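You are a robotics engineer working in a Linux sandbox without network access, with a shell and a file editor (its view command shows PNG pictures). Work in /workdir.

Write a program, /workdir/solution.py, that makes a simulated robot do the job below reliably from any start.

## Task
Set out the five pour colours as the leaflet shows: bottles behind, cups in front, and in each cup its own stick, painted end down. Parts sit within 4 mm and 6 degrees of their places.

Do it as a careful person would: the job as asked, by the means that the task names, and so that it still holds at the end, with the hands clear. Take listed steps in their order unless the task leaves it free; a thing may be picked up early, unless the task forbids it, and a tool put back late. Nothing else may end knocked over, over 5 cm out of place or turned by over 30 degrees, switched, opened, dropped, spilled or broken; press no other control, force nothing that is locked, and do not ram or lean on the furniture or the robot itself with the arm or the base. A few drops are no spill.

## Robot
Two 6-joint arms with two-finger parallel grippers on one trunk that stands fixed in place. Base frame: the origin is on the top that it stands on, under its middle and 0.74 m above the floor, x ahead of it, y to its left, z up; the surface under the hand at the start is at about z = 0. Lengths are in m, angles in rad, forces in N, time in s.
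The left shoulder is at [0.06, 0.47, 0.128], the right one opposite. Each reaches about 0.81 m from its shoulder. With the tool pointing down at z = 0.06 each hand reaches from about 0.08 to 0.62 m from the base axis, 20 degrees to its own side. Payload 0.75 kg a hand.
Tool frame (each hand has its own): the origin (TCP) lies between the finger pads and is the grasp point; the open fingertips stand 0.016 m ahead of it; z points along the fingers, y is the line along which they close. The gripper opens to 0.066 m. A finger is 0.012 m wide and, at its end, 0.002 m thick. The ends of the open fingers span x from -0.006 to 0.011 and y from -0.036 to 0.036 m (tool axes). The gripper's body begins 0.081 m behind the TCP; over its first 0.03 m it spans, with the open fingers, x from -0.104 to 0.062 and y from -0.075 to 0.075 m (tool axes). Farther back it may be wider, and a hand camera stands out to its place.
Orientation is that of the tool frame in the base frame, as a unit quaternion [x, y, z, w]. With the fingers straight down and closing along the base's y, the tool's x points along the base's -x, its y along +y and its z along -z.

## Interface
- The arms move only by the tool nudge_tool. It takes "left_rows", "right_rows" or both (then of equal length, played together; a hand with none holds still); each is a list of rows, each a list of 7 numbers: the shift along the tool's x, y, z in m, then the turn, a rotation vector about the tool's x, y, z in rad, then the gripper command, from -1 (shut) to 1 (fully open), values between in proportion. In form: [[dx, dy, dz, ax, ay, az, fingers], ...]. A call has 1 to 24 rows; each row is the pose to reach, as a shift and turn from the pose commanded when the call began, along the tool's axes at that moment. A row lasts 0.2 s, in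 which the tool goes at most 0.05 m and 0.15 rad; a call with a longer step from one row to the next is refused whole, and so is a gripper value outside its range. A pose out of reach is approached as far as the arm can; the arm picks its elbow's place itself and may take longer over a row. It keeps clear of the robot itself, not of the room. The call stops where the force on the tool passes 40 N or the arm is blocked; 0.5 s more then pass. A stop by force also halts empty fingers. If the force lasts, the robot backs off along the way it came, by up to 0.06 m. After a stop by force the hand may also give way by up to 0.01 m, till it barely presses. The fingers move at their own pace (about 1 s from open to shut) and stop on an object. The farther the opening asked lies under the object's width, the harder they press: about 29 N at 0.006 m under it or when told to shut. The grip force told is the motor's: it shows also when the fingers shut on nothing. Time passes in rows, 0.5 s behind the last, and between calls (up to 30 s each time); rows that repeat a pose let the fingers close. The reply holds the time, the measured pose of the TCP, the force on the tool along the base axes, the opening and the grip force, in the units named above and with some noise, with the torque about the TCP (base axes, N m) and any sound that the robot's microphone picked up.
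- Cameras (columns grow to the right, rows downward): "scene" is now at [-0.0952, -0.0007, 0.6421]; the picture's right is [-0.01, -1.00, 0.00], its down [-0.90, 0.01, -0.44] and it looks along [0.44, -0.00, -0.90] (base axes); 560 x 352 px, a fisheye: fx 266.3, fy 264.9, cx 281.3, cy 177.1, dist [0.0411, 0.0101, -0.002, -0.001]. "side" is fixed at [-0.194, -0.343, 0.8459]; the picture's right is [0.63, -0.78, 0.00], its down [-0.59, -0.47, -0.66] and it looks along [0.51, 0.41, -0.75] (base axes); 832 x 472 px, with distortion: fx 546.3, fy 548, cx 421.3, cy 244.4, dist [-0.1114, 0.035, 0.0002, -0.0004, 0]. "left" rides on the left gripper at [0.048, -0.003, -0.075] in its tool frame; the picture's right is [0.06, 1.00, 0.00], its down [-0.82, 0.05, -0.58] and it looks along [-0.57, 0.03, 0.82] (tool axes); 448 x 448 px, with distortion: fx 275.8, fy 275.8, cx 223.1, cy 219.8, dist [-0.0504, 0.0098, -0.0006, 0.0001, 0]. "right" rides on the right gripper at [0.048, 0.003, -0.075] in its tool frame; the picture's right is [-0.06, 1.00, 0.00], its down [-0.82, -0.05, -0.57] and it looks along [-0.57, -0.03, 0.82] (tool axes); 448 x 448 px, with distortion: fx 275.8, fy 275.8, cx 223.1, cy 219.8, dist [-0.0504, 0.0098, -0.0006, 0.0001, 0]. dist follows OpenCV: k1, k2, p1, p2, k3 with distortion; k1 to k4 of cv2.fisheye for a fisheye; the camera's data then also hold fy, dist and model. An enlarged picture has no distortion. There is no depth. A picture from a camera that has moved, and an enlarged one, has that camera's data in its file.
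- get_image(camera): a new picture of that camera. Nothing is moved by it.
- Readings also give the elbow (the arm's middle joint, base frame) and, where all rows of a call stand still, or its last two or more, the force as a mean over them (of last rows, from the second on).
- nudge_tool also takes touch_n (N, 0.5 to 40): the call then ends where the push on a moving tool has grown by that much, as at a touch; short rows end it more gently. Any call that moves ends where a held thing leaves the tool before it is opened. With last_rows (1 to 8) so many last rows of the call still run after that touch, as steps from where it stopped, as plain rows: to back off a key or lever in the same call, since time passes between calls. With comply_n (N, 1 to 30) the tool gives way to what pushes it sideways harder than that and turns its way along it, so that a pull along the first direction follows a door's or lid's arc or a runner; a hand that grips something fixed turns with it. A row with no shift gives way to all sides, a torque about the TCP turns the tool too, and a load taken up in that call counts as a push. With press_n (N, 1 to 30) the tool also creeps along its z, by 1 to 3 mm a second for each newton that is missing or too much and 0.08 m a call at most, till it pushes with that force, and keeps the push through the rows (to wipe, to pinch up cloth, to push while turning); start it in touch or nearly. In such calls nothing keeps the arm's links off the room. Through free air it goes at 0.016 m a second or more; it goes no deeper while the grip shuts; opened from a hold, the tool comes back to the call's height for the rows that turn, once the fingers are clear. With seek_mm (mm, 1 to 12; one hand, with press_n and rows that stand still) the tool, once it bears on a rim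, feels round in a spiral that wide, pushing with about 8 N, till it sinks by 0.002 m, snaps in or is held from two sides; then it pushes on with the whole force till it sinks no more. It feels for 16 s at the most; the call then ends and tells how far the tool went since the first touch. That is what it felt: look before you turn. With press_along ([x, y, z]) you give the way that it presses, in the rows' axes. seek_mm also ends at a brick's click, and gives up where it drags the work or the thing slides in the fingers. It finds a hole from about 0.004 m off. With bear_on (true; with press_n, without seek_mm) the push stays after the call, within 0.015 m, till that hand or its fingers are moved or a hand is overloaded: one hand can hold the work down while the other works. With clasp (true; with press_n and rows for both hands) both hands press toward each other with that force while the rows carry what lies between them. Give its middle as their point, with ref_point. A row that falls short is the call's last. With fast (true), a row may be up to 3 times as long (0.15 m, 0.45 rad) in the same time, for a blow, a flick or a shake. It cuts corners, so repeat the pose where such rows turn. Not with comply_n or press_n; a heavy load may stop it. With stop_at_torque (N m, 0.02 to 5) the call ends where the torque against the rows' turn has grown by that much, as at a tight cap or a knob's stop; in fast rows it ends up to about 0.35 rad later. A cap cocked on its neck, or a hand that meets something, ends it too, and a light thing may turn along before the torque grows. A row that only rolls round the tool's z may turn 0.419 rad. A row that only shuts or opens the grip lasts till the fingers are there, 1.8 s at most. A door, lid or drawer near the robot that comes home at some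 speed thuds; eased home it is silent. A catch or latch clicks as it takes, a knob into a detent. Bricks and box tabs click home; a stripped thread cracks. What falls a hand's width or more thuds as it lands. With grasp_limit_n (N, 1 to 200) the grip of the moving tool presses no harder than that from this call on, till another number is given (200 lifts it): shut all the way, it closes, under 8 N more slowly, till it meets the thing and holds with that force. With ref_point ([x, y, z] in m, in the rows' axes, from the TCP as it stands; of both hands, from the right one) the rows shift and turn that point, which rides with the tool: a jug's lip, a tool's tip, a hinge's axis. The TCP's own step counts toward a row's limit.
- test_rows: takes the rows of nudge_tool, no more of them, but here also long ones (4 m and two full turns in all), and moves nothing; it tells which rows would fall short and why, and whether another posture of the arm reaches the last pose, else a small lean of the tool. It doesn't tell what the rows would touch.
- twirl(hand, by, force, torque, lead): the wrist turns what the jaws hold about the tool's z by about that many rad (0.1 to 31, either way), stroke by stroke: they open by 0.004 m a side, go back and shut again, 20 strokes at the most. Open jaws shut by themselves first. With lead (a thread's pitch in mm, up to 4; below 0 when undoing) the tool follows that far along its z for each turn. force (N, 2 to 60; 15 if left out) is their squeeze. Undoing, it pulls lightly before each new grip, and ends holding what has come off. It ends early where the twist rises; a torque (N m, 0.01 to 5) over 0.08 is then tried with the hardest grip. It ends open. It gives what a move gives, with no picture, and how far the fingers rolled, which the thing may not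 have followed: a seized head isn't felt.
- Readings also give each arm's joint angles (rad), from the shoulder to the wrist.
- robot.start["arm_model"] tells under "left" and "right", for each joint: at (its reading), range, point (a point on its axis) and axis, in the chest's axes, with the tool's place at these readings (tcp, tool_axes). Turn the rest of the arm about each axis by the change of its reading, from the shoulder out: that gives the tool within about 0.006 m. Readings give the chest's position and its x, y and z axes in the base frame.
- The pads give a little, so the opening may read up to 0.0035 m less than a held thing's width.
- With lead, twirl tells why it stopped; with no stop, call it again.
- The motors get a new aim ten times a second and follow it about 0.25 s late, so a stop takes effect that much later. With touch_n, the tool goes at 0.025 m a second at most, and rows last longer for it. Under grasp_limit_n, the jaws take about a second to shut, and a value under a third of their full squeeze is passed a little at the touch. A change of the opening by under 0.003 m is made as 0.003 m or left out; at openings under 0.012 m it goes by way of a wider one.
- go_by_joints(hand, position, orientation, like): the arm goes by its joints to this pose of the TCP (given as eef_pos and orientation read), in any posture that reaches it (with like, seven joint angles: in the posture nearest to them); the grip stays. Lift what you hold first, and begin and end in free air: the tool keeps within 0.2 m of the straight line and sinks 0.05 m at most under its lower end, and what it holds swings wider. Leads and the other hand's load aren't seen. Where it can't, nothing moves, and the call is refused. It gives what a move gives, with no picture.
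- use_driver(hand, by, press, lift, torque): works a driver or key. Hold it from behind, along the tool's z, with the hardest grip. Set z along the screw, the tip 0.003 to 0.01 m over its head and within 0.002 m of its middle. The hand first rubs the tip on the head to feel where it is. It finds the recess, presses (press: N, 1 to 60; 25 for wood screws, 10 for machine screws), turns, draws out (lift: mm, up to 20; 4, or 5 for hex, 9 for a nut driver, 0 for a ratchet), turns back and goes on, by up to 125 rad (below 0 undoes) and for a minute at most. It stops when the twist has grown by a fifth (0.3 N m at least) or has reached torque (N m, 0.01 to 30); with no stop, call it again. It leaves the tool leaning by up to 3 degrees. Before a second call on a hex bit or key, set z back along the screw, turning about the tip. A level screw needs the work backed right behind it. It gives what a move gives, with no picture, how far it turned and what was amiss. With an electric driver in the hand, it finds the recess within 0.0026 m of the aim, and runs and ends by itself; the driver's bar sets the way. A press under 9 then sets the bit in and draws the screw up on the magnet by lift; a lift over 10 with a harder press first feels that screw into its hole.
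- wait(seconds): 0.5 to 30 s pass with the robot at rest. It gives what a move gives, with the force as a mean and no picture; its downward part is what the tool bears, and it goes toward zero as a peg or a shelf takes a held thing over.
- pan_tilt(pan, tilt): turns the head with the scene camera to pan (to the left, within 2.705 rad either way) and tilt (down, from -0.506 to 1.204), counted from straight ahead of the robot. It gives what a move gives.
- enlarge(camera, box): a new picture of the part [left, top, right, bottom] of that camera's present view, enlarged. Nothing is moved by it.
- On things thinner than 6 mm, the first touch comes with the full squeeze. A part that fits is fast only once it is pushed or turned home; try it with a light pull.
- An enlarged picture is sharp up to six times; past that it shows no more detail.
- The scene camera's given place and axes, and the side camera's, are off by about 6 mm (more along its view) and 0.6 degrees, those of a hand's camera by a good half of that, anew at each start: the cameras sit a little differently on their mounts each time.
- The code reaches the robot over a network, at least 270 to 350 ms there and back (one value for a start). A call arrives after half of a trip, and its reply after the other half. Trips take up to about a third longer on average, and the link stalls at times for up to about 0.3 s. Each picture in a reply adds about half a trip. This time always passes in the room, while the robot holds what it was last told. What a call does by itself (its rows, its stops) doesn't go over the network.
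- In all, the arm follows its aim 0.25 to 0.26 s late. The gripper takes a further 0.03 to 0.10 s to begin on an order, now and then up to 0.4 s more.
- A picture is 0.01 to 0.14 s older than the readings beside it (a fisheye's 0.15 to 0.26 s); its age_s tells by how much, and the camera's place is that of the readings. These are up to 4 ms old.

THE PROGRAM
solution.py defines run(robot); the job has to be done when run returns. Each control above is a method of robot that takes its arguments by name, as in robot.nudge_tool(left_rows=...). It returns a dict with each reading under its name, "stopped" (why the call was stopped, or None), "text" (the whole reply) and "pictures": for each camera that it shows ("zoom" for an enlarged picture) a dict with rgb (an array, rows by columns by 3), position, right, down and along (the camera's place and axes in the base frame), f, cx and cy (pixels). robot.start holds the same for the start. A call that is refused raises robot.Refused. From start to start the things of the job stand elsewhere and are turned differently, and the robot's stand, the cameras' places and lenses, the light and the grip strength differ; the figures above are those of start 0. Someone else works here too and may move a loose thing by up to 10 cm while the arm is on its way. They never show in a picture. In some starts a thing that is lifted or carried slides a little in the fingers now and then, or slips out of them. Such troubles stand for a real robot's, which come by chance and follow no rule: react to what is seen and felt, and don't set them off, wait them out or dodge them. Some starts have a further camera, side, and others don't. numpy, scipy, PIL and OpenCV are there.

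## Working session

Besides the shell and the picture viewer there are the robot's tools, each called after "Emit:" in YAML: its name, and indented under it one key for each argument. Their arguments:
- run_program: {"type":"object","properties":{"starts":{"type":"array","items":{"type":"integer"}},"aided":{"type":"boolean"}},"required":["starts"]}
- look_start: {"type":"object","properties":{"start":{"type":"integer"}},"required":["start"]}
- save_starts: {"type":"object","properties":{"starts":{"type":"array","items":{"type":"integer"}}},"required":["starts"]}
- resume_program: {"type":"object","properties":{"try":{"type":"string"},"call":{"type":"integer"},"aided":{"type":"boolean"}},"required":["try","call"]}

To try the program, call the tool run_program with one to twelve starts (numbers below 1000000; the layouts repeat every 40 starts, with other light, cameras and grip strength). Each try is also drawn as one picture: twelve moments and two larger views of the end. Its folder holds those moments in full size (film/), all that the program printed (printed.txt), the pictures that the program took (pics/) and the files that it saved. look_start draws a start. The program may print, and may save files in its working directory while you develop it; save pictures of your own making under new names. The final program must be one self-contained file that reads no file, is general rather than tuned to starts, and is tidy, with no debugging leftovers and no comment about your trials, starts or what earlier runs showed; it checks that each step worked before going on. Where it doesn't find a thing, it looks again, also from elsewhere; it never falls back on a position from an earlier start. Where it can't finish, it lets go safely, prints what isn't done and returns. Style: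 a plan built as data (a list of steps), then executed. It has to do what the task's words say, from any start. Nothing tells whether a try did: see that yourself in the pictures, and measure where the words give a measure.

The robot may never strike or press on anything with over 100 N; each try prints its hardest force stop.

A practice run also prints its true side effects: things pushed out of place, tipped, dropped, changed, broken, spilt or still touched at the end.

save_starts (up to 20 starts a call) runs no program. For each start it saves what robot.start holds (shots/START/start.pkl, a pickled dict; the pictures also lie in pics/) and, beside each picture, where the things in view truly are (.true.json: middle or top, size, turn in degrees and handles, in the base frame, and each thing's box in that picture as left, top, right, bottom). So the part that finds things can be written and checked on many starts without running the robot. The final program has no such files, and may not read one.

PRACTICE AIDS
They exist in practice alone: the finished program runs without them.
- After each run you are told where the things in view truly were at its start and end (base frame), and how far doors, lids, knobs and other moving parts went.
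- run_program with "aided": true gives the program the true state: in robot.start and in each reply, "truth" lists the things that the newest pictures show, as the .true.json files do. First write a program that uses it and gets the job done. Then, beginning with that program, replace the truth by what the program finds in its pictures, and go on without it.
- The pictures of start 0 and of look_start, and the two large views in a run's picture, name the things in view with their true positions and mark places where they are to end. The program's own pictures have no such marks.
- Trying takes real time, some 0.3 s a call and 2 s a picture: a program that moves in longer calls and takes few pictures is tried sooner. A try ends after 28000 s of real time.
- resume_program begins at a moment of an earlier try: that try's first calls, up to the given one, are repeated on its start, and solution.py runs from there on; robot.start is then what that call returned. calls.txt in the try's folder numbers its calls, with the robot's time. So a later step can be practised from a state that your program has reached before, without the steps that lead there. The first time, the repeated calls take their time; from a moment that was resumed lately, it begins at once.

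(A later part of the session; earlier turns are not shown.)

```bash
cd /workdir/dev; cat src/60_find*
```

```text
# ---------------------------------------------------------------- finding things

HEAD_POSES = [(0.2, 0.92), (0.6, 0.95), (-0.3, 0.95)]
WORK_DEPTH = 0.665
Match = namedtuple("Match", "score thing T")


class Head:
    def __init__(self, robot):
        self.robot, self.mount, self.wide = robot, np.eye(4), None

    def view(self, picture):
        return View(picture, camera_pose(picture) @ self.mount, self.wide and self.wide.white)

    def face(self, pan, tilt):
        self.robot.pan_tilt(pan=pan, tilt=tilt)
        self.look()

    def look(self):
        self.wide = self.view(self.robot.get_image(camera="scene")["pictures"]["scene"])
        return self.wide

    def zoom(self, point, radius):
        point = np.asarray(point, float)
        half = int(np.clip(radius * self.wide.f[0] / norm(point - self.wide.eye), 46, self.wide.size.min() / 2 - 2))
        centre = np.clip(self.wide.px(point), half, self.wide.size - 1 - half).astype(int)
        corners = np.r_[centre - half, centre + half].tolist()
        return self.view(self.robot.enlarge(camera="scene", box=corners)["pictures"]["zoom"])


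def flat_poses(xs, ys, yaws):
    x, y, yaw = grid(xs, ys, yaws).T
    return pose(np.c_[x, y, np.zeros_like(x)], about(Z, yaw))


def find_tray(view, around, reach):
    """The tray's pose as that picture has it, within reach of a point; or None."""
    guesses = flat_poses(around[0] + steps(reach[0], 0.005), around[1] + steps(reach[1], 0.005), steps(0.2, 0.025))
    T = best_on_rings(view, guesses, ring_middles())
    fit = fit_outline(view, tray_outline, T, T, [0.01] * 5 + [0.1], reaches=(5, 4, 3, 2, 1.5))
    return fit.T if fit.share > 0.6 else None


def find_card(view):
    """The leaflet's pose, or None."""
    edges = card_outline(None)
    points, across = (np.concatenate([edge[i][::2] for edge in edges]) for i in (0, 2))
    light = cv2.GaussianBlur(view.map("light"), (0, 0), 1.5)
    guesses = flat_poses(np.arange(0.44, 0.72, 0.007), np.arange(-0.2, 0.42, 0.007), steps(0.5, 0.035))
    scores = []
    for part in np.array_split(guesses, 60):
        inside, outside = (view.px(apply(part, points + side * 0.008 * across)) for side in (-1, 1))
        scores.append((np.clip(sample(light, inside) - sample(light, outside), -0.1, 0.2) * view.holds(outside)).sum(1))
    T = guesses[np.concatenate(scores).argmax()]
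    fit = fit_outline(view, card_outline, T, T, [0.02, 0.02, 0.003, 0.005, 0.01, 0.1], reaches=(8, 5, 3, 2))
    return fit.T if fit.share > 0.5 else None


def read_card(view, card):
    """The colours from left to right, or None if the leaflet's pictures do not agree on them."""
    places = np.array([np.linspace(left, right, 5) for left, right in CARD_ROWS])
    uv = view.px(apply(card, on_card(places[:, :, None] + grid(steps(0.004, 0.001), steps(0.004, 0.001)))))
    votes = np.stack([sample(view.paint(colour), uv).mean((0, 2)) for colour in PAINTS], 1)
    columns, colours = linear_sum_assignment(-votes)
    agreed = (votes.argmax(1) == colours) & (votes[columns, colours] > 0.1)
    return [list(PAINTS)[i] for i in colours] if agreed.sum() >= 4 else None


def paint_blobs(view, paint, least):
    """The middles of the largest patches of paint; least is an area in square metres."""
    mask = cv2.morphologyEx((paint > 0.5).astype(np.uint8), cv2.MORPH_OPEN, np.ones((2, 2)))
    _, _, stats, middles = cv2.connectedComponentsWithStats(mask)
    largest = 1 + np.argsort(-stats[1:, cv2.CC_STAT_AREA])[:8]
    return [middles[i] for i in largest
            if stats[i, cv2.CC_STAT_AREA] > least * view.scale(view.on_level(middles[i], 0.03)) ** 2]


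def climb(score, T, turning):
    """Slides a pose over the table, and turns it if asked to, for as long as the score grows."""
    best = score(T)
    for size in (0.006, 0.003, 0.0015):
        for _ in range(6):
            middle = pose(apply(T, Z * 0.04))
            tries = [shifted(T, way * size) for way in (X, -X, Y, -Y)]
            tries += [middle @ pose(R=turn(Z * way * 35 * size)) @ inv(middle) @ T for way in (-1, 1) if turning]
            scores = [score(guess) for guess in tries]
            if max(scores) <= best:
                break
            best, T = max(scores), tries[int(np.argmax(scores))]
    return best, T


class Scene:
    """What has been seen of the table, in axes in which it is level; a thing's T is None while held or lost."""

    def __init__(self, head):
        self.head = head
        self.things = {(kind, colour): Thing(kind, colour) for kind in PAINT_LEVELS for colour in PAINTS}
        self.tray = self.rack = self.card = self.order = None

    def loose_solids(self, without=None):
        return [solid for thing in self.things.values() if thing.T is not None and thing is not without
                for solid in thing.solids()]

    def solids(self, without=None):
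        solids = [box(np.eye(4), [0.3, 0, -0.5], [2, 2, 0.5]), cylinder(np.eye(4), 0, 0.8, 0.05)]
        solids += [box(np.eye(4), [WORK_DEPTH + 0.5, 0, 0], [0.5, 2, 2])] + self.loose_solids(without)
        solids += [] if self.tray is None else tray_solids(self.tray)
        solids += [] if self.card is None else card_solids(self.card)
        return solids + ([] if self.rack is None else [box(self.rack, Z * RACK_TOP / 2, [*RACK_HALF, RACK_TOP / 2])])

    def floor(self, spot):
        on_tray = (abs(apply(inv(self.tray), spot)[:2]) < BOARD_HALF).all()
        return spot * [1, 1, 0] + Z * BOARD_TOP * on_tray

    def survey(self):
        for pan, tilt in HEAD_POSES:
            self.head.face(pan, tilt)
            if self.tray is None:
                self.level()
            if self.tray is not None:
                if self.order is None:
                    self.read_leaflet()
                self.scan([thing for thing in self.things.values() if thing.T is None])
            if self.order and all(thing.T is not None for thing in self.things.values()):
                break
        if self.order is None:
            raise Trouble("the tray or the leaflet was not found")
        feet = np.array([thing.T[:3, 3] for thing in self.things.values() if thing.kind == "stick" and thing.T is not None])
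        if len(feet):
            self.rack = pose((feet.min(0) + feet.max(0)) / 2 * [1, 1, 0], self.tray[:3, :3])

    def level(self):
        """Finds the tray, and corrects the head camera's mount so that the tray lies flat on the table."""
        rough = find_tray(self.head.zoom([0.3, 0.1, 0], 0.42), (0.3, 0.1), (0.1, 0.16))
        if rough is not None:
            view = self.head.zoom(rough[:3, 3], 0.24)
            seen = find_tray(view, rough[:3, 3], (0.015, 0.015))
            if seen is not None:
                self.tray = pose(seen[:3, 3] * [1, 1, 0], swing(seen[:3, 2], Z) @ seen[:3, :3])
                self.head.mount = self.head.mount @ inv(view.T) @ self.tray @ inv(seen) @ view.T
                self.head.look()

    def read_leaflet(self):
        card = find_card(self.head.zoom([0.62, 0.1, 0.12], 0.5))
        if card is not None:
            view = self.head.zoom(apply(card, on_card([0, CARD_LENGTH / 2])), 0.24)
            self.card = fit_outline(view, card_outline, card, card, [0.005] * 5 + [0.02], reaches=(5, 3, 2)).T
            self.order = read_card(view, self.card)

    def matches(self, view, colour, wanted, lying):
        """For each patch of that paint which no known thing accounts for, the thing and pose that explain it best."""
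        known = [solid for kind in PAINT_LEVELS if self.things[kind, colour].T is not None
                 for solid in self.things[kind, colour].solids()]
        unexplained = cv2.erode(silhouettes(view, known), np.ones((3, 3)))
        paint, found = view.paint(colour) * unexplained, []
        for uv in paint_blobs(view, paint, 8e-5):
            spot = view.on_level(uv, 0.04)
            if not (0 < spot[0] < WORK_DEPTH and abs(spot[1]) < 0.75) or self.printed(view, uv):
                continue
            mask, best = uncovered(view, self.loose_solids(), spot) * unexplained, Match(0.0, None, None)
            for thing in (thing for thing in self.things.values() if thing.colour == colour and thing.T is None):
                def score(T):
                    overlap, in_sight = likeness(view, thing, T, mask, paint)
                    return overlap * min(in_sight + 0.3, 1)

                for guesses, flat in self.resting_poses(view, uv, thing, lying):
                    scores = [score(T) for T in guesses]
                    if max(scores) > 0.15:
                        value, T = climb(score, guesses[int(np.argmax(scores))], flat)
                        best = max(best, Match(value * (0.9 if flat else 1), thing, T), key=lambda match: match.score)
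            if best.thing in wanted:
                found.append(best)
        return found

    def printed(self, view, uv):
        """Whether that pixel shows one of the leaflet's pictures."""
        if self.card is None:
            return False
        corners = on_card([(0.2, 0.035), (-0.2, 0.035), (-0.2, CARD_LENGTH), (0.2, CARD_LENGTH)])
        outline = view.px(apply(self.card, corners)).astype(np.float32)
        return cv2.pointPolygonTest(outline, tuple(map(float, uv)), False) > 0 and view.on_level(uv, 0.07)[0] > self.card[0, 3]

    def resting_poses(self, view, uv, thing, lying):
        levels = PAINT_LEVELS[thing.kind]
        feet = [self.floor(view.on_level(uv, z + self.floor(view.on_level(uv, z))[2])) for z in levels]
        yield [pose(foot + Z * RACK_FLOOR * (thing.kind == "stick"), self.tray[:3, :3]) for foot in feet], False
        if lying:
            spot = self.floor(view.on_level(uv, thing.lying()[2, 3]))
            yield [shifted(T, spot - T[:3, 2] * [1, 1, 0] * z)
                   for T in pose(R=about(Z, np.arange(16) * np.pi / 8)) @ thing.lying() for z in levels], True

    def search(self, views, wanted, lying=False, least=0.4):
        """Gives each wanted thing the pose of its best match, if that is good enough."""
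        for colour in {thing.colour for thing in wanted}:
            found = [match for view in views for match in self.matches(view, colour, wanted, lying)]
            for match in sorted(found, key=lambda match: match.score):
                if match.score > least:
                    match.thing.T = match.T

    def scan(self, wanted, lying=False):
        views = [self.head.zoom([0.33, y, 0.03], 0.29) for y in (0.45, 0.1, -0.25)]
        self.search(views, wanted, lying)
        self.search(views, [thing for thing in wanted if thing.T is None], lying, 0.3)

    def measure(self, view, thing, T, reach):
        """The thing's pose, if the picture shows it standing or lying within reach of T."""
        solids = self.solids(thing)[3:] + thing.own_blockers(T)
        T = snap(view, thing.outline, shifted(T, grid(steps(reach, 0.001), steps(reach, 0.001), [0])), solids)
        if lean_of(T) > 0.8:
            spread = [0.005, 0.005, 0.0015, 0.02, 0.02, 0.15]
        else:
            spread = [0.004, 0.004, 0.001, 0.06, 0.02, 0.02] if thing.kind == "stick" else [0.005, 0.005, 0.0015] + [0.008] * 3
        fit = fit_outline(view, thing.outline, T, pose(T[:3, 3]), spread, solids, (5, 3, 2, 1.5))
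        overlap, _ = likeness(view, thing, fit.T, uncovered(view, self.loose_solids(thing), fit.T[:3, 3]))
        return fit.T if fit.share > 0.35 and overlap > 0.15 else None

    def in_cup(self, stick):
        cup = self.things["cup", stick.colour].T
        return stick.kind == "stick" and cup is not None and norm((stick.T - cup)[:2, 3]) < CUP_FOOT_R

    def measure_in_cup(self, stick):
        """The stick's pose, if the head sees it in its cup, leaning on the rim; to the left is tried first."""
        cup = self.things["cup", stick.colour]
        view = self.head.zoom(apply(cup.T, Z * 0.07), 0.2)
        rim = fit_outline(view, cup.outline, cup.T, cup.T, [0.002] * 3 + [0.001] * 3, tray_solids(self.tray))
        foot, solids, fits = pose(rim.T[:3, 3], self.tray[:3, :3]), cup.solids()[:1], []
        heading, aside, lean = grid(steps(0.18, 0.03), steps(0.06, 0.03), STICK_LEAN + 0.03 + steps(0.06, 0.02)).T
        guesses = pose(R=about(Z, heading)) @ pose(STICK_REST, about(Y, aside)) @ pose(-STICK_REST) @ leaning_stick(lean)
        for sector in np.radians([0, *np.outer(np.arange(20, 181, 20), [1, -1]).ravel()]):
            T = snap(view, stick.outline, foot @ pose(R=about(Z, sector)) @ guesses, solids, 1)
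            fits.append(fit_outline(view, stick.outline, T, T, [0.002] * 3 + [0.02, 0.02, 0.1], solids))
            if fits[0].share > 0.6:
                break
        best = max(fits, key=lambda fit: fit.share)
        return shifted(best.T, (cup.T - rim.T)[:3, 3]) if best.share > 0.6 else None

    def absent(self, view, thing, hands):
        """Whether the picture shows the thing's place clearly, but not the thing."""
        mask = uncovered(view, self.loose_solids(thing) + hands, apply(thing.T, Z * 0.04))
        overlap, in_sight = likeness(view, thing, thing.T, mask)
        return in_sight > 0.6 and overlap < 0.2

    def review(self, hands):
        """Looks whether everything is still where it was; gives the things that are not, found anew or lost."""
        wide, moved = self.head.look(), []
        for thing in self.things.values():
            if thing.T is not None and not self.in_cup(thing) and self.absent(wide, thing, hands):
                view = self.head.zoom(apply(thing.T, Z * 0.04), 0.19)
                if self.absent(view, thing, hands):
                    thing.T = None
                    self.search([view], [thing], lying=True)
                    moved.append(thing)
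        return moved
```

```bash
cd /workdir; ls runs | tail -20; grep -n -E "TROUBLE|REPLY|REFUSED|HANDOVER|RECOVERED|LOCATE|STEP" runs/017_start10/log.txt | tail -50 | cut -c1-260
```

```text
015_start4
015_start5
015_start7
015_start8
016_start1
016_start8
017_start10
017_start11
017_start12
017_start14
017_start15
017_start16
017_start17
017_start18
017_start19
017_start20
017_start21
017_start22
018_start20
019_start20
656:434/929s STEP Step(kind='stick', colour='gold', column=4) real 816
666:454/968s   LOCATE lost []
699:484/1034s STEP Step(kind='stick', colour='berry', column=3) real 914
745:516/1091s STEP Step(kind='stick', colour='copper', column=0) real 974
747:518/1091s TROUBLE no hand can get at the copper stick
748:523/1103s   RECOVERED ['None', 'None']
749:530/1109s   LOCATE lost []
751:532/1109s TROUBLE no hand can get at the copper stick
752:537/1118s   RECOVERED ['None', 'None']
753:544/1123s   LOCATE lost []
755:546/1123s TROUBLE no hand can get at the copper stick
756:551/1132s   RECOVERED ['None', 'None']
757:558/1137s   LOCATE lost []
759:560/1137s TROUBLE no hand can get at the copper stick
760:565/1146s   RECOVERED ['None', 'None']
761:572/1151s   LOCATE lost []
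763:574/1151s TROUBLE no hand can get at the copper stick
764:579/1160s   RECOVERED ['None', 'None']
777:584/1160s STEP Step(kind='stick', colour='copper', column=0) real 1033
778:591/1168s   LOCATE lost []
780:593/1168s TROUBLE no hand can get at the copper stick
781:598/1177s   RECOVERED ['None', 'None']
782:605/1182s   LOCATE lost []
784:607/1182s TROUBLE no hand can get at the copper stick
785:612/1191s   RECOVERED ['None', 'None']
786:619/1196s   LOCATE lost []
788:621/1196s TROUBLE no hand can get at the copper stick
789:626/1205s   RECOVERED ['None', 'None']
790:633/1210s   LOCATE lost []
792:635/1210s TROUBLE no hand can get at the copper stick
793:640/1219s   RECOVERED ['None', 'None']
794:647/1224s   LOCATE lost []
796:649/1224s TROUBLE no hand can get at the copper stick
797:654/1233s   RECOVERED ['None', 'None']
810:659/1233s STEP Step(kind='stick', colour='copper', column=0) real 1096
811:666/1241s   LOCATE lost []
813:668/1241s TROUBLE no hand can get at the copper stick
814:673/1250s   RECOVERED ['None', 'None']
815:680/1256s   LOCATE lost []
817:682/1256s TROUBLE no hand can get at the copper stick
818:687/1264s   RECOVERED ['None', 'None']
819:694/1270s   LOCATE lost []
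821:696/1270s TROUBLE no hand can get at the copper stick
822:701/1278s   RECOVERED ['None', 'None']
823:708/1284s   LOCATE lost []
825:710/1284s TROUBLE no hand can get at the copper stick
826:715/1292s   RECOVERED ['None', 'None']
827:722/1297s   LOCATE lost []
829:724/1297s TROUBLE no hand can get at the copper stick
830:729/1306s   RECOVERED ['None', 'None']
```

```bash
cd /workdir; cat dev/src/20_view.py; cat dev/se.py dev/exp3.py dev/tr.py dev/u.py
```

```text
# ---------------------------------------------------------------- pictures

def sample(image, uv):
    flat = uv.reshape(-1, 2).astype(np.float32)
    padded = np.concatenate([flat, np.zeros((1024 - len(flat) % 1024, 2), np.float32)]).reshape(-1, 1024, 2)
    values = cv2.remap(image, padded, None, cv2.INTER_LINEAR, borderMode=cv2.BORDER_REPLICATE)
    return values.reshape((-1,) + image.shape[2:])[:len(flat)].reshape(uv.shape[:-1] + image.shape[2:])


def ramp(value, middle, width):
    return np.clip(0.5 + (value - middle) / width, 0, 1)


def camera_pose(picture):
    u, _, vt = np.linalg.svd(np.array([picture["right"], picture["down"], picture["along"]], float).T)
    return pose(picture["position"], u @ vt)


class View:
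    """A picture with its lens and pose, white-balanced so that the table is grey 1."""

    def __init__(self, picture, T, white=None):
        self.T = T
        self.f = np.array([picture["f"], picture.get("fy", picture["f"])], float)
        self.c = np.array([picture["cx"], picture["cy"]], float)
        self.lens, self.k = picture.get("model"), picture.get("dist")
        raw = np.asarray(picture["rgb"], np.float32)
        self.size = np.array(raw.shape[1::-1])
        self.white = self.table_colour(raw, white)
        self.rgb = raw / self.white
        self.maps = {}

    @property
    def eye(self):
        return self.T[:3, 3]

    def table_colour(self, raw, otherwise):
        uv = grid(np.arange(4, self.size[0], 8), np.arange(4, self.size[1], 8))
        ray = self.ray(uv)
        spot = self.eye - ray * self.eye[2] / np.minimum(ray[:, 2:], -1e-3)
        colours = raw[uv[:, 1], uv[:, 0]]
        grey = (colours.max(1) > 90) & (colours.min(1) > 0.76 * colours.max(1))
        table = grey & (abs(spot[:, 0] - 0.3) < 0.27) & (abs(spot[:, 1]) < 0.6)
        if table.sum() > 200:
            return np.median(colours[table], 0)
        if otherwise is not None:
            return otherwise
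        return np.median(colours[grey] if grey.any() else colours + 1, 0)

    def bend(self, xy):
        r2, k = (xy ** 2).sum(-1, keepdims=True), self.k
        if self.lens == "fisheye":
            r = np.sqrt(r2) + 1e-12
            t = np.arctan(r)
            return xy / r * t * (1 + k[0] * t ** 2 + k[1] * t ** 4 + k[2] * t ** 6 + k[3] * t ** 8)
        if self.lens is None:
            return xy
        r2, x, y = np.minimum(r2, 3), xy[..., :1], xy[..., 1:]
        skew = [2 * k[2] * x * y + k[3] * (r2 + 2 * x * x), k[2] * (r2 + 2 * y * y) + 2 * k[3] * x * y]
        return xy * (1 + k[0] * r2 + k[1] * r2 ** 2 + k[4] * r2 ** 3) + np.concatenate(skew, -1)

    def px(self, points):
        local = (np.asarray(points, float) - self.eye) @ self.T[:3, :3]
        return self.bend(local[..., :2] / np.maximum(local[..., 2:], 2e-3)) * self.f + self.c

    def ray(self, uv):
        bent = (np.asarray(uv, float) - self.c) / self.f
        xy = bent
        for _ in range(12 if self.lens else 0):
            xy = xy + bent - self.bend(xy)
        return np.concatenate([xy, np.ones_like(xy[..., :1])], -1) @ self.T[:3, :3].T

    def on_level(self, uv, z):
        ray = self.ray(uv)
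        return self.eye + ray * (z - self.eye[2]) / np.minimum(ray[..., 2:], -1e-3)

    def holds(self, uv, margin=3):
        return ((uv >= margin) & (uv <= self.size - 1 - margin)).all(-1)

    def scale(self, point):
        """Pixels to the metre at that point."""
        return self.f[0] / max((point - self.eye) @ self.T[:3, 2], 0.03)

    def map(self, name):
        if name not in self.maps:
            self.maps[name] = self.make_map(name)
        return self.maps[name]

    def make_map(self, name):
        if name == "soft":
            return cv2.GaussianBlur(self.rgb, (0, 0), 0.7)
        soft = self.map("soft")
        if name == "hsv":
            return cv2.cvtColor(soft, cv2.COLOR_RGB2HSV)
        if name == "light":
            return np.log((soft.min(2) + soft.mean(2)) / 2 + 0.13)
        if name == "any":
            return np.log(soft + 0.13) * 0.6
        if name == "dim":
            return -self.map("light")
        if name == "shade":
            return -np.minimum(soft.max(2), 0.7)
        if name == "warm":
            return (soft[..., 0] - soft[..., 2]) / (soft[..., 0] + soft[..., 2] + 0.1)
        if name == "robot":
            dark = (soft.max(2) < 0.42) & (np.ptp(soft, axis=2) < 0.06)
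            dark = cv2.morphologyEx(dark.astype(np.float32), cv2.MORPH_OPEN, np.ones((3, 3)))
            return cv2.dilate(cv2.morphologyEx(dark, cv2.MORPH_CLOSE, np.ones((7, 7))), np.ones((5, 5)))
        high, low = PAINTS[name].channels
        return (soft[..., high] - soft[..., low]) / (soft[..., high] + soft[..., low] + 0.1)

    def tint(self, hue, tolerance, least):
        h, s, v = self.map("hsv").transpose(2, 0, 1)
        near = 1 - ramp(abs((h - hue + 180) % 360 - 180), tolerance, 4)
        return near * ramp(s, least, 0.1) * ramp(s * v, 0.07, 0.04)

    def paint(self, colour):
        """How surely each pixel shows that paint."""
        if ("paint", colour) not in self.maps:
            self.maps["paint", colour] = np.max([self.tint(*tint) for tint in PAINTS[colour].tints], 0)
        return self.maps["paint", colour]

    def ridges(self, width):
        """Bright bands up to that many pixels wide."""
        size = int(2 * width + 5) | 1
        kernel = cv2.getStructuringElement(cv2.MORPH_ELLIPSE, (size, size))
        return np.minimum(cv2.morphologyEx(self.map("light"), cv2.MORPH_TOPHAT, kernel), 0.3) * (1 - self.map("robot"))


# ---------------------------------------------------------------- fitting outlines to edges

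# Points of an outline, its direction there, and the way across it in which the named map falls.
Edge = namedtuple("Edge", "points along across map")


class Fit(namedtuple("Fit", "T information matched visible")):
    @property
    def share(self):
        return self.matched / max(self.visible, 1)


def hoop(z, radius, name, across, eye=None, side=0, n=48):
    """A circle round the axis; across is (outward, upward); side keeps the near (1) or far (-1) part."""
    points = circle(z, radius, n)
    outward = circle(0, 1, n)
    keep = np.ones(n, bool) if not side else side * (outward @ eye - radius) > 0
    return Edge(points[keep], np.cross(Z, outward)[keep], (across[0] * outward + across[1] * Z)[keep], name)


def bead(z, radius, thickness, eye):
    """Both borders of a round-edged rim as seen from the eye."""
    middle = hoop(z, radius, "any", (1, 0))
    across = unit(np.cross(middle.along, eye - middle.points))
    return [middle._replace(points=middle.points + side * thickness * across, across=side * across) for side in (-1, 1)]


def line(start, end, across, name, n=10):
    points = np.linspace(start, end, n)
    return Edge(points, np.tile(unit(points[-1] - points[0]), (n, 1)), np.tile(across, (n, 1)), name)


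def thickened(edge, thickness, eye):
    """The edge of a plate that is thick along x, moved to the face on which it bounds the plate as seen from the eye."""
    behind = np.sign(((eye - edge.points) * edge.across).sum(1) * eye[0])
    return edge._replace(points=edge.points - np.outer(behind, X) * thickness / 2)


def flanks(low, high, name, eye, n=10):
    """The two lines that bound a cone from (z, radius) low to high, as seen from the eye."""
    slope = (high[1] - low[1]) / (high[0] - low[0])
    cosine = (low[1] + slope * (eye[2] - low[0])) / max(norm(eye[:2]), 1e-6)
    if abs(cosine) > 0.9:
        return []
    outward = [turn(Z * (np.arctan2(eye[1], eye[0]) + side * np.arccos(cosine))) @ X for side in (-1, 1)]
    return [line(o * low[1] + Z * low[0], o * high[1] + Z * high[0], o, name, n) for o in outward]


def unblocked(points, eye, solids):
    if not solids or not len(points):
        return np.ones(len(points), bool)
    way = eye - points
    along = np.minimum(np.geomspace(0.004, 0.2, 26), 0.8 * norm(way)[:, None])
    return distance(points[:, None] + along[..., None] * unit(way)[:, None], solids).min(1) > 0


def project_outline(view, outline, T, solids):
    """The outline's visible points: model points, pixels, image normals and the names of their maps."""
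    edges = outline(apply(inv(T), view.eye))
    points, along, across = (np.concatenate([edge[i] for edge in edges]) for i in range(3))
    names = np.concatenate([[edge.map] * len(edge.points) for edge in edges])
    uv = view.px(apply(T, points))
    normal = unit(view.px(apply(T, points + 1e-4 * along)) - uv)[:, ::-1] * [1, -1]
    normal *= np.sign(((view.px(apply(T, points + 1e-4 * across)) - uv) * normal).sum(1, keepdims=True))
    seen = view.holds(uv, 4) & ((sample(view.map("robot"), uv) < 0.2) | np.isin(names, ["any", "dim", "shade"]))
    seen[seen] = unblocked(apply(T, points[seen]), view.eye, solids)
    return points[seen], uv[seen], normal[seen], names[seen]


def fall(view, names, uv, normal, span=0.6):
    """How fast each point's map falls along its normal; uv may hold several places for each point."""
    rate = np.zeros(uv.shape[:-1])
    for name in set(names):
        own = names == name
        step = normal[own, None] * span
        change = sample(view.map(name), uv[own] - step) - sample(view.map(name), uv[own] + step)
        rate[own] = norm(change) if name == "any" else change
    return rate * view.holds(uv)


def snap(view, outline, guesses, solids=(), span=0.6):
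    """The guess at which the outline best lies on edges; the middle one is taken to show what is in sight."""
    points, _, normal, names = project_outline(view, outline, guesses[len(guesses) // 2], solids)
    if len(points) < 8:
        return guesses[len(guesses) // 2]
    uv = view.px(apply(guesses, points)).swapaxes(0, 1)
    return guesses[np.clip(fall(view, names, uv, normal, span), -0.03 * span, 0.1 * span).sum(0).argmax()]


def fit_outline(view, outline, T, frame, spread, solids=(), reaches=(3, 2, 1.5)):
    """Moves the outline onto the picture's edges; spread is the prior's, as shift and turn about frame."""
    start, six, prior = T, np.zeros(6), np.diag(1 / np.square(spread))
    for reach in reaches:
        points, uv, normal, names = project_outline(view, outline, T, solids)
        if len(points) < 8:
            return Fit(T, prior, 0, len(points))
        across = steps(reach + 0.25, 0.25)
        places = uv[:, None] + across[:, None] * normal[:, None]
        beside = normal[:, None, ::-1] * [1, -1]
        rate = sum(fall(view, names, places + side * beside, normal) for side in (-1, 0, 1)) / 3
        peak = rate[:, 1:-1].argmax(1) + 1
        before, top, after = (rate[np.arange(len(peak)), peak + i] for i in (-1, 0, 1))
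        found = uv + normal * (across[peak] + (before - after) / (8 * (before - 2 * top + after) - 1e-9))[:, None]
        strength = np.clip(top / 0.05, 0, 1) ** 2 * (top > 0.012) * (top >= before) * (top >= after)
        found[strength == 0] = uv[strength == 0]

        def miss(motion):
            return ((view.px(apply(frame @ twist(motion) @ inv(frame) @ start, points)) - found) * normal).sum(1)

        for _ in range(4):
            misses = miss(six)
            J = np.stack([(miss(six + d) - misses) / 1e-6 for d in np.eye(6) * 1e-6], 1)
            weight = strength / (1 + (3 * misses / reach) ** 2) * min(1, 40 / (strength.sum() + 1e-6)) / 0.3 ** 2
            information = J.T @ (weight[:, None] * J) + prior
            six = six - np.linalg.solve(information, J.T @ (weight * misses) + prior @ six)
        T = frame @ twist(six) @ inv(frame) @ start
    return Fit(T, information, int(((abs(miss(six)) < 0.9) & (strength > 0)).sum()), len(points))
from u import *
from collections import Counter
D=pickle.load(open('/workdir/runs/019_start20/self.pkl','rb'))
print(Counter((s,re.sub(r'[-\d.]+','#',t)[:95]) for s,T,t in D).most_common(12))
sp=hand_spheres(.066)
def gaps(T,sol): return (distance(apply(T,sp[:,:3]),sol)-sp[:,3]).min()
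for grp in(('left','right'),('mast',)):
    R=[]
    for s,T,t in D:
        if s not in grp: continue
        side='left' if s=='mast' else s; q=posture(side,T); el,wr,_=chain(side,q); S=SHOULDERS[side]; P=pose(S*[1,1,0])
        R.append(["robot's body" in t, gaps(T,plinth(side)),gaps(T,[cylinder(P,0,.16,.07)]),gaps(T,[cylinder(P,0,.025,.108)]),gaps(T,[rod(S,el,.05)]),gaps(T,[cylinder(np.eye(4),0,.8,.05)]),norm((T[:3,3]-S)[:2]),T[2,3],q[2]/10,q[4]/10,'fall short' in t])
    R=np.array(R,float); bad=R[:,0]>0; print(grp,len(R),bad.sum(),R[:,-1].sum())
    for j,n in enumerate(['plinth','col','foot','upper','mast']):
        if bad.any(): print(n,'bad',np.sort(R[bad,j+1])[::-1][:8]*1e3,'good',np.sort(R[R[:,-1]==0,j+1])[:8]*1e3)
    print(R[bad][np.argsort(-R[bad,1])[:14]]*1e3)
def run(robot):
    robot=Spy(robot); job=Job(robot); rng=np.random.default_rng(0); D=[]; job.park(*job.arms)
    for arm,sg in zip(job.arms,(1,-1)):
      for az0 in (-1.3,-.6,.2):
        S=SHOULDERS[arm.side]; home=pose(S*[1,1,0]+about(Z,az0*sg)@[.26,0,.2],about(Z,az0*sg)@DOWN); job.travel(arm,home); n=0
        while n<(110 if sg>0 else 40):
            az=(az0+rng.uniform(-.3,.3))*sg; p=S*[1,1,0]+about(Z,az)@[rng.uniform(.12,.26),0,rng.uniform(.05,.2)]
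            T=pose(p,about(Z,az+rng.uniform(-2.6,2.6))@about(Y,-rng.choice([0,0,.2,.4,.6,.9]))@DOWN); q=posture(arm.side,T)
            if leeway(q)<.02: continue
            g=(distance(apply(T,hand_spheres(.066)[:,:3]),plinth(arm.side))-hand_spheres(.066)[:,3]).min()
            if not -.005<g<.07: continue
            way=np.array([shifted(T,about(Z,az)@[.1,0,0]),T]); L=inv(arm.command)@way
            t=robot.test_rows(**{arm.side+'_rows':np.c_[L[:,:3,3],turn_of(L[:,:3,:3]),[1,1]].tolist()})['text']; n+=1
            D.append((arm.side,T,t))
      job.park(arm)
    arm=job.arms[0]; job.travel(arm,pose([.2,.15,.25],DOWN)); n=0
    while n<120:
        p=np.array([rng.uniform(.03,.22),rng.uniform(-.1,.2),rng.uniform(.05,.25)]); az=np.arctan2(p[1]-.47,p[0]-.06)
        T=pose(p,about(Z,az+rng.uniform(-2,2))@about(Y,-rng.choice([0,0,.2,.4,.6,.9]))@DOWN); q=posture(arm.side,T)
        if leeway(q)<.02: continue
        way=np.array([shifted(T,[.1,0,0]),T]); L=inv(arm.command)@way
        t=robot.test_rows(left_rows=np.c_[L[:,:3,3],turn_of(L[:,:3,:3]),[1,1]].tolist())['text']; n+=1
        D.append(('mast',T,t))
    pickle.dump(D,open('self.pkl','wb'))
# truth history: tr.py run kind [colour]
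from u import *
R=pickle.load(open(f'/workdir/runs/{sys.argv[1]}/rec.pkl','rb')); kind=sys.argv[2]
for c in sys.argv[3:] or PAINTS:
    last=None; o=[]
    for e in R:
        t=e['truth'].get((kind,c))
        if not t: continue
        s=(tuple(int(round(x*1e3)) for x in t['centre']),t['tilt'],int(t['yaw']))
        if kind=='stick' and len(sys.argv)==3 and not(t['centre'][0]<.29 and t['centre'][2]<.07 and t['tilt']>15): continue
        if s!=last: o.append('%d:%s t%d y%d'%(t['call'],list(s[0]),s[1],s[2]))
        last=s
    print(c,' | '.join(o))
import sys; sys.path.insert(0,'/workdir/dev')
import json,glob,pickle,time,re
from sol import *
from mont import mont
np.set_printoptions(precision=1,suppress=True,linewidth=190)
def load(f):
    f=f[:-4] if f.endswith('.png') else f
    p=json.load(open(f+'.json')); p['rgb']=cv2.imread(f+'.png')[:,:,::-1].copy(); return p
def lv(f): p=load(f); return View(p,camera_pose(p))
def truth(i):
    th={}
    for f in glob.glob(f'/workdir/shots/{i%40}/pics/*.true.json'):
        for t in json.load(open(f))['things']:
            n=t['name']; c=[c for c in PAINTS if c in n.split()]; k=[k for k in('bottle','cup','stick') if k in n]
            th[(k[0],c[0]) if c else n]=np.array(t['centre'])
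    return th
def bgr(v,sc=1): return cv2.resize(np.clip(v.rgb[:,:,::-1]*170,0,255).astype(np.uint8),None,fx=sc,fy=sc,interpolation=cv2.INTER_CUBIC)
def dots(im,uv,sc=1,col=(0,255,0),r=1):
    for u in uv: cv2.circle(im,tuple(int(round(x)) for x in np.clip((u+0.5)*sc-0.5,-9999,9999)),r,col,-1)
    return im
def crop(im,c,h):
    x,y=int(c[0]),int(c[1]); return cv2.copyMakeBorder(im,h,h,h,h,0)[max(y,0):max(y,0)+2*h,max(x,0):max(x,0)+2*h]
```

```bash
cd /workdir; n=$(grep -n "colour='copper', column=0" runs/017_start10/log.txt | sed -n 3p | cut -d: -f1); sed -n "$n,+62p" runs/017_start10/log.txt | cut -c1-230
```

```text
394/863s STEP Step(kind='stick', colour='copper', column=0) real 746
396/863s    fit stick_copper 51 0.93 moved [ 0.8  3.8 -0.4 43.3 -1.2 -7.5] err [-1.9  1.  -0.4] tilt 2.5/3
396/863s  PICK left the copper stick tilt -45 cost 2.9 [448.5 -92.    5.6] err [-1.9  1.  -0.4] tilt 2.5/3
399/877s    travel left [448.7 -56.  146.9] miss [ 0.4 -0.4  0.9 -5.  -0.5  1.9]
401/881s       glide l [-1.1 -0.6  1.3 -2.9 -3.4  4.7] F [-11.3  10.6  -1.4] w 25.7
401/881s       settle l [-1.1 -0.6  1.3 -2.9 -3.4  4.7] F [-11.3  10.6  -1.4] w 25.7
402/883s    fingers left 0.7 32.4 [ 0.7 -0.4  2.7]
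403/885s       glide l [ 0.8  0.4  1.6 -2.9  1.8  1.6] F [-10.8  12.2  -2.8] w 0.7
404/885s    fit stick_copper 56 1.00 moved [ 0.7  0.5 -0.  11.  -6.3 -0.1] err [ 0.3  0.1 -1.5] tilt 2.8/3
404/885s    fit stick_copper 56 1.00 moved [ 0.7  0.3 -0.2 11.  -6.2 -0.2] err [ 0.3  0.1 -1.5] tilt 2.8/3
404/885s    hold True [-0.6 -0.7  1.4  4.4 -1.1  4.3]
404/885s  PLACE left the copper stick [258.9 287.4  17.9]
404/885s TROUBLE the left arm finds no clear way
410/894s    fit stick_copper 56 1.00 moved [ 0.6  0.2  0.1  7.7 -5.7 -0.5] err [-0.5 -0.3 -1.4] tilt 2.8/3
410/894s    fit stick_copper 56 1.00 moved [ 0.6  0.2  0.1  7.7 -5.7 -0.5] err [-0.5 -0.3 -1.4] tilt 2.8/3
410/894s    hold True [ 0.2  0.1  0.  -0.6  2.2 -0.1]
410/894s TROUBLE the left arm is at the end of its reach
410/894s   RECOVERED ['the copper stick', 'None']
410/894s  PLACE left the copper stick [258.9 287.4  17.9]
410/894s TROUBLE the left arm finds no clear way
416/903s    fit stick_copper 55 1.00 moved [ 0.6  0.3 -0.2 10.7 -6.2 -0.5] err [-0.6 -0.4 -0.8] tilt 2.8/3
416/903s    fit stick_copper 55 1.00 moved [ 0.7  0.5 -0.1 10.7 -6.3 -0.5] err [-0.6 -0.4 -0.8] tilt 2.8/3
416/903s    hold True [-0.1 -0.  -0.3  0.1 -0.8  0.6]
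416/903s TROUBLE the left arm is at the end of its reach
416/903s   RECOVERED ['the copper stick', 'None']
416/903s  PLACE left the copper stick [258.9 287.4  17.9]
416/903s TROUBLE the left arm finds no clear way
422/911s    fit stick_copper 55 1.00 moved [ 0.5  0.2  0.1 10.5 -4.7 -0.4] err [-0.7  0.5 -1.4] tilt 2.8/3
422/911s    fit stick_copper 55 1.00 moved [ 0.5  0.2  0.1 10.5 -4.7 -0.4] err [-0.7  0.5 -1.4] tilt 2.8/3
422/911s    hold True [ 0.2  0.2 -0.1 -1.3 -0.6 -0.8]
422/911s TROUBLE the left arm is at the end of its reach
422/911s   RECOVERED ['the copper stick', 'None']
422/911s  PLACE left the copper stick [258.9 287.4  17.9]
422/911s TROUBLE the left arm finds no clear way
428/920s    fit stick_copper 55 1.00 moved [ 0.6  0.6 -0.3 10.8 -5.3 -0.3] err [-0.7  0.5 -1.2] tilt 2.9/3
428/920s    fit stick_copper 55 1.00 moved [ 0.6  0.6 -0.3 10.8 -5.3 -0.3] err [-0.7  0.5 -1.2] tilt 2.9/3
428/920s    hold True [-0.3 -0.1  0.   0.3 -0.9  0.5]
428/920s TROUBLE the left arm is at the end of its reach
428/920s   RECOVERED ['the copper stick', 'None']
428/920s  PLACE left the copper stick [258.9 287.4  17.9]
428/920s TROUBLE the left arm finds no clear way
434/929s    fit stick_copper 55 1.00 moved [ 0.8  0.2 -0.3  9.7 -7.  -0.6] err [-0.6  0.5 -1.9] tilt 3.0/3
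434/929s    fit stick_copper 55 1.00 moved [ 0.8  0.2 -0.3  9.7 -7.  -0.6] err [-0.6  0.5 -1.9] tilt 3.0/3
434/929s    hold True [-0.1 -0.2  0.2  1.1  0.2  1.5]
434/929s TROUBLE the left arm is at the end of its reach
434/929s   RECOVERED ['the copper stick', 'None']
434/929s STEP Step(kind='stick', colour='gold', column=4) real 816
437/940s    travel left [169.9   5.9 156. ] miss [ 0.   0.2 -0.8  3.8  2.5  2.2]
438/942s       glide l [-1.   0.4 -0.3  3.9  1.5  4.9] F [ 1.  -1.   2.9] w 0.7
439/943s       glide l [-0.4 -0.1 -0.9  5.5  0.2  3.2] F [ 0.9 -1.1  3.8] w 0.7
440/945s       glide l [-0.5  0.3 -0.7  5.3  0.7  2.2] F [ 1.6 -0.9  3.1] w 0.7
441/946s       glide l [-0.7  0.1 -1.3  5.1  1.2  1.4] F [ 1.  -0.1  3.3] w 0.7
442/948s       glide l [-0.8  0.1 -0.7  4.9  1.8  0.4] F [ 0.4 -1.3  2.2] w 0.7
443/950s    fingers left 29.9 0.0 [-0.7  1.3 -0.4]
444/953s       glide l [-0.4  0.6 -0.8 -0.2  1.8 -0.2] F [ 1.1 -6.8 -1.8] w 29.9
447/963s    travel left [250.2 517.3 280.1] miss [-0.2 -0.3 -0.1  1.8  0.1 -6.2]
454/968s   LOCATE lost []
456/968s    fit stick_gold 50 0.91 moved [  2.8   3.2  -1.   40.9 -23.6 -10.6] err [-0.7  0.4 -1. ] tilt 2.7/3
456/968s  PICK left the gold stick tilt 45 cost 3.3 [451.5 -52.7   5. ] err [-0.7  0.4 -1. ] tilt 2.7/3
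459/981s    travel left [448.9 -20.5 149.3] miss [-0.1 -0.6  1.9 -4.6 -0.6  0.7]
461/984s       glide l [-0.4 -1.4  3.  -4.1 -2.1  1.7] F [-9.   8.4 -1.4] w 25.7
462/986s       settle l [-1.1 -0.7  0.7 -0.9  3.6  1.1] F [ 0.7 -1.  -3.9] w 25.7
463/988s    fingers left 0.7 33.3 [-3.2  2.3 -0.1]
```

```bash
cd /workdir; for r in runs/017_*; do echo $r $(grep -c "does not go down" $r/log.txt); grep -B9 "does not go down" $r/log.txt | cut -c1-170 | grep -v "fit tray"; done | head -90
```

```text
runs/017_start10 1
76/174s    fit bottle_violet 43 0.62 moved [ 0.  -0.5 -0.  -7.4 -3.2 -0.1] err [-0.9  2.2 -0.8] tilt 1.4/2
76/174s    fit bottle_violet 43 0.62 moved [ 0.1 -0.2  0.1  6.  -3.8 -0. ] err [-0.9  2.2 -0.7] tilt 1.2/2
76/174s    fit bottle_violet 42 0.63 moved [-0.2  1.8  0.2 22.6  0.6  0.1] err [-1.   2.6 -0.6] tilt 1.9/2
76/174s    fit bottle_violet 42 0.62 moved [  0.3  -0.9  -0.1 -11.5  -3.5  -0.1] err [-0.9  2.2 -0.7] tilt 1.3/2
76/174s    hold True [ 0.6  0.  -0.7 -1.2 12.7  1.1]
76/174s    learn left True [ 0.1 -0.3  0.2 -1.2 -0.6  1.7] [1, -7, 2, -5, -7, -1, 0, 6, 1, -33, 2, 4, 1, 0, 0, 2, -5, 0]
76/174s       settle l [ -0.7   0.6   0.6 -22.2   4.4  -0.1] F [0 0 0] w 31.0
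77/177s       glide l [-1.8  3.2 -7.6 15.5 -0.8 -5.5] F [-2.   0.7 11.3] w 30.8
77/177s TROUBLE the violet bottle does not go down
runs/017_start11 0
runs/017_start12 0
runs/017_start14 0
runs/017_start15 2
163/364s    fit bottle_gold 83 0.55 moved [-0.3 -0.2  0.6  4.2  0.6  0. ] err [-2.   0.7  0.1] tilt 0.1/1
163/364s    fit bottle_gold 83 0.55 moved [-0.3 -0.2  0.6  4.2  0.6  0. ] err [-2.   0.7  0.1] tilt 0.1/1
163/364s    fit bottle_gold 82 0.55 moved [-0.3  0.2  0.1  5.6  3.1  0. ] err [-2.1  0.6  0.1] tilt 0.2/1
163/364s    fit bottle_gold 83 0.55 moved [ 0.2 -0.  -0.1 -1.4 -1.8 -0. ] err [-2.   0.7  0.1] tilt 0.1/1
163/364s    hold True [-0.2  0.1 -0.1 -0.5 -3.3 -0. ]
163/364s    learn right True [ 0.1 -0.1 -0.  -0.5  0.3  0.6] [10, 3, -1, 0, -2, 9, 1, 1, -4, 8, 39, -15, 1, 0, -2, -4, -3, 0]
163/364s       settle r [ 0.4 -0.6 -0.  -1.2  1.  -1.7] F [0 0 0] w 30.9
164/367s       glide r [-0.7 -1.  -7.8 -7.9  8.7 -1.3] F [ 2.1  2.9 16.4] w 30.9
164/367s TROUBLE the gold bottle does not go down
--
175/381s    fit bottle_gold 75 0.50 moved [-0.2  0.4  0.3  8.6  1.5  0.2] err [-1.7 -0.5  0.6] tilt 1.0/1
175/381s    fit bottle_gold 75 0.50 moved [-0.2  0.4  0.3  8.6  1.5  0.2] err [-1.7 -0.5  0.6] tilt 1.0/1
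175/381s    fit bottle_gold 71 0.47 moved [ 0.   0.8  0.2 13.4 -2.1  0.1] err [-1.7 -0.5  0.4] tilt 0.8/1
175/381s    fit bottle_gold 76 0.51 moved [-0.   0.3  0.1  5.   0.6  0.1] err [-1.7 -0.5  0.6] tilt 1.0/1
175/381s    hold True [ -0.9   0.3  -0.3  -2.1 -16.7   0.1]
175/381s    learn right True [ 0.   0.2  0.2  0.4  0.9 -0.3] [10, 3, -1, 1, -3, 9, 1, 1, -3, 9, 39, -15, 1, 0, -2, -4, -3, 0]
175/381s       settle r [  0.3  -0.5   0.2 -13.8   9.7   0.7] F [0 0 0] w 30.9
176/384s       glide r [ -0.1  -0.8  -8.  -11.7   6.2   1.9] F [-1.6 -3.  13.5] w 30.9
176/384s TROUBLE the gold bottle does not go down
runs/017_start16 0
runs/017_start17 1
199/436s    fit bottle_copper 79 0.64 moved [-0.1  0.5  0.1  6.7  3.3 -0.1] err [-1.3  2.6  0.4] tilt 0.0/1
199/436s    fit bottle_copper 79 0.64 moved [-0.1  0.5  0.1  6.7  3.3 -0.1] err [-1.3  2.6  0.4] tilt 0.0/1
199/436s    fit bottle_copper 80 0.64 moved [ 0.4  0.  -0.1  1.  -5.  -0. ] err [-1.3  2.5  0.3] tilt 0.1/1
199/436s    fit bottle_copper 82 0.66 moved [-0.  -0.1  0.1 -1.4  1.3 -0. ] err [-1.3  2.6  0.3] tilt 0.0/1
199/436s    hold True [-0.2 -0.  -0.  -0.1 -2.8  0.1]
199/436s    learn left True [-0.1 -0.2 -0.2 -0.9 -2.7  0.5] [3, 1, 2, -2, 4, 7, 6, -7, 5, -29, 11, 36, 1, 0, 0, -1, -3, 0]
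199/436s       settle l [-0.1  0.6 -0.2  0.9  2.4  2. ] F [0 0 0] w 31.1
200/439s       glide l [-1.7  1.5 -7.4  9.5  7.7  3.5] F [-0.1  0.7 16.5] w 31.1
200/439s TROUBLE the copper bottle does not go down
runs/017_start18 0
runs/017_start19 2
161/361s    fit bottle_gold 44 0.30 moved [  1.2   0.3   1.2   7.3 -19.8  -0.1] err [-1.   3.7 -0.1] tilt 3.9/6
161/361s    fit bottle_gold 34 0.22 moved [ 0.1  0.8  3.2 35.5 -8.9 -2.6] err [-2.2  1.6 -5.4] tilt 10.5/6
161/361s    fit bottle_gold 43 0.31 moved [ 0.9  1.7  0.5 39.6  7.8  1.4] err [0.6 4.1 0.6] tilt 1.5/6
161/361s    fit bottle_gold 58 0.40 moved [-0.4  0.3 -0.2  1.6  6.3  0.1] err [0.6 4.3 0.3] tilt 1.5/6
161/361s    hold True [ -1.9   1.3  -0.5 -14.  -22.9  -2.1]
161/361s    learn right True [-0.1  0.  -0.3 -0.4 -0.8  1. ] [5, -7, -1, 2, 9, -14, -11, -10, -9, 107, -1, 82, -2, 2, 6, -4, -2, 0]
162/363s       settle r [-0.7  0.1 -0.1  5.4  0.4  1.8] F [-5.2 -7.3 -2.9] w 31.0
163/365s       glide r [ -1.3  -5.3  -6.9 -16.6  13.6   0.2] F [ 4.   8.9 14.3] w 31.0
163/365s TROUBLE the gold bottle does not go down
--
195/423s    fit bottle_copper 38 0.28 moved [  1.   -1.5  -1.4 -17.    3.7   0.1] err [-4.6 -1.2  5.6] tilt 3.3/0
195/423s    fit bottle_copper 72 0.56 moved [ 1.5 -1.8 -0.1  2.8  3.   1. ] err [-1.4 -0.4  0.5] tilt 0.1/0
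195/423s    fit bottle_copper 83 0.64 moved [-0.2  0.1  0.1  1.8  1.7  0. ] err [-1.5 -0.4  0.7] tilt 0.0/0
195/423s    hold True [ 0.   0.1  0.  -1.   0.7 -1. ]
195/423s    learn right True [ 0.4 -0.2 -0.3 -1.   0.7 -0.3] [6, -7, -3, -1, 6, -14, -12, -12, -7, 111, 0, 81, -2, 3, 6, -5, -2, 0]
195/423s       settle r [-0.8 -0.8  1.6  1.1 -1.  -2.5] F [0 0 0] w 31.0
196/426s       glide r [-0.6 -0.6 -1.  -0.6 -1.1 -2.6] F [0.6 2.4 4.4] w 31.6
197/428s       glide r [ -2.2  -3.8  -9.9 -18.7   7.2  -2.9] F [ 1.   3.3 15.6] w 31.0
197/428s TROUBLE the copper bottle does not go down
runs/017_start20 17
198/434s    fit bottle_copper 56 0.43 moved [-0.1  0.3  0.5  0.4  1.9 -0.1] err [-2.1  1.4 -0.3] tilt 0.6/1
198/434s    fit bottle_copper 56 0.43 moved [-0.1  0.3  0.5  0.4  1.9 -0.1] err [-2.1  1.4 -0.3] tilt 0.6/1
198/434s    fit bottle_copper 45 0.34 moved [ 0.7 -0.1 -0.2  0.7 -6.2  0. ] err [-2.2  1.5 -0.5] tilt 0.5/1
198/434s    fit bottle_copper 52 0.40 moved [-0.2 -0.1  0.  -1.3  5.  -0.1] err [-2.1  1.4 -0.5] tilt 0.2/1
198/434s    hold True [-0.9  0.   0.   1.2 -8.5  0.1]
198/434s    learn left True [ 0.1 -0.4 -0.   0.8  0.9 -0. ] [5, -5, -1, 0, -3, -13, -5, 3, 1, 37, -2, -50, 1, 0, -2, -4, -4, 0]
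198/434s       settle l [-0.4  0.9  0.3  7.   5.3  2. ] F [0 0 0] w 30.9
199/437s       glide l [-0.9  0.9 -7.6  9.2  8.5  1.4] F [-3.3  2.8 17.9] w 30.9
199/437s TROUBLE the copper bottle does not go down
--
238/506s    fit cup_gold 68 0.50 moved [ 0.2 -0.1 -0.9 10.1  3.  -0.1] err [-1.8 -0.9 -1.1] tilt 0.5/1
238/506s    fit cup_gold 26 0.18 moved [-13.3  25.4  -2.5 317.3 172.   -1.2] err [ 15.7 -31.7 -16.9] tilt 19.7/1
238/506s    fit cup_gold 39 0.27 moved [ 0.4 -0.1 -0.3  6.2 -9.4  2.2] err [ 15.8 -32.  -17.2] tilt 19.6/1
238/506s    hold True [-0.1 -0.1  0.1  0.4  0.3 -0.1]
238/506s    learn left True [ 0.5  0.2 -0.3  1.  -1.1 -0.1] [6, -6, 0, -3, -8, -13, -4, 8, 1, 36, -1, -48, 1, 0, -2, -3, -3, 0]
239/509s       glide l [ 11.9  10.  -30.7   5.6  -1.    7.6] F [  5.5 -18.    1.9] w 53.3
242/514s       settle l [  1.8   1.  -17.3  10.3   1.5   3.2] F [  3.  -10.9   3. ] w 53.3
243/516s       glide l [ 11.    9.2 -29.9   1.9  -3.8   6.8] F [ 1.6 -3.9  3.3] w 53.3
243/516s TROUBLE the gold cup does not go down
--
257/537s    fit cup_gold 75 0.55 moved [ 0.2  0.1 -0.2  2.4 -3.9 -0. ] err [-0.6 -0.2 -1.2] tilt 0.5/1
257/537s    fit cup_gold 23 0.16 moved [-13.4  23.4  -3.4 315.7 177.   -4.9] err [ 16.8 -32.7 -18.7] tilt 19.6/1
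257/537s    fit cup_gold 40 0.27 moved [-0.3  0.6 -0.1  5.4  2.8 -0.1] err [ 16.6 -32.3 -18.7] tilt 19.3/1
257/537s    hold True [ 0.1  0.   1.2  0.9  7.4 -0.3]
```

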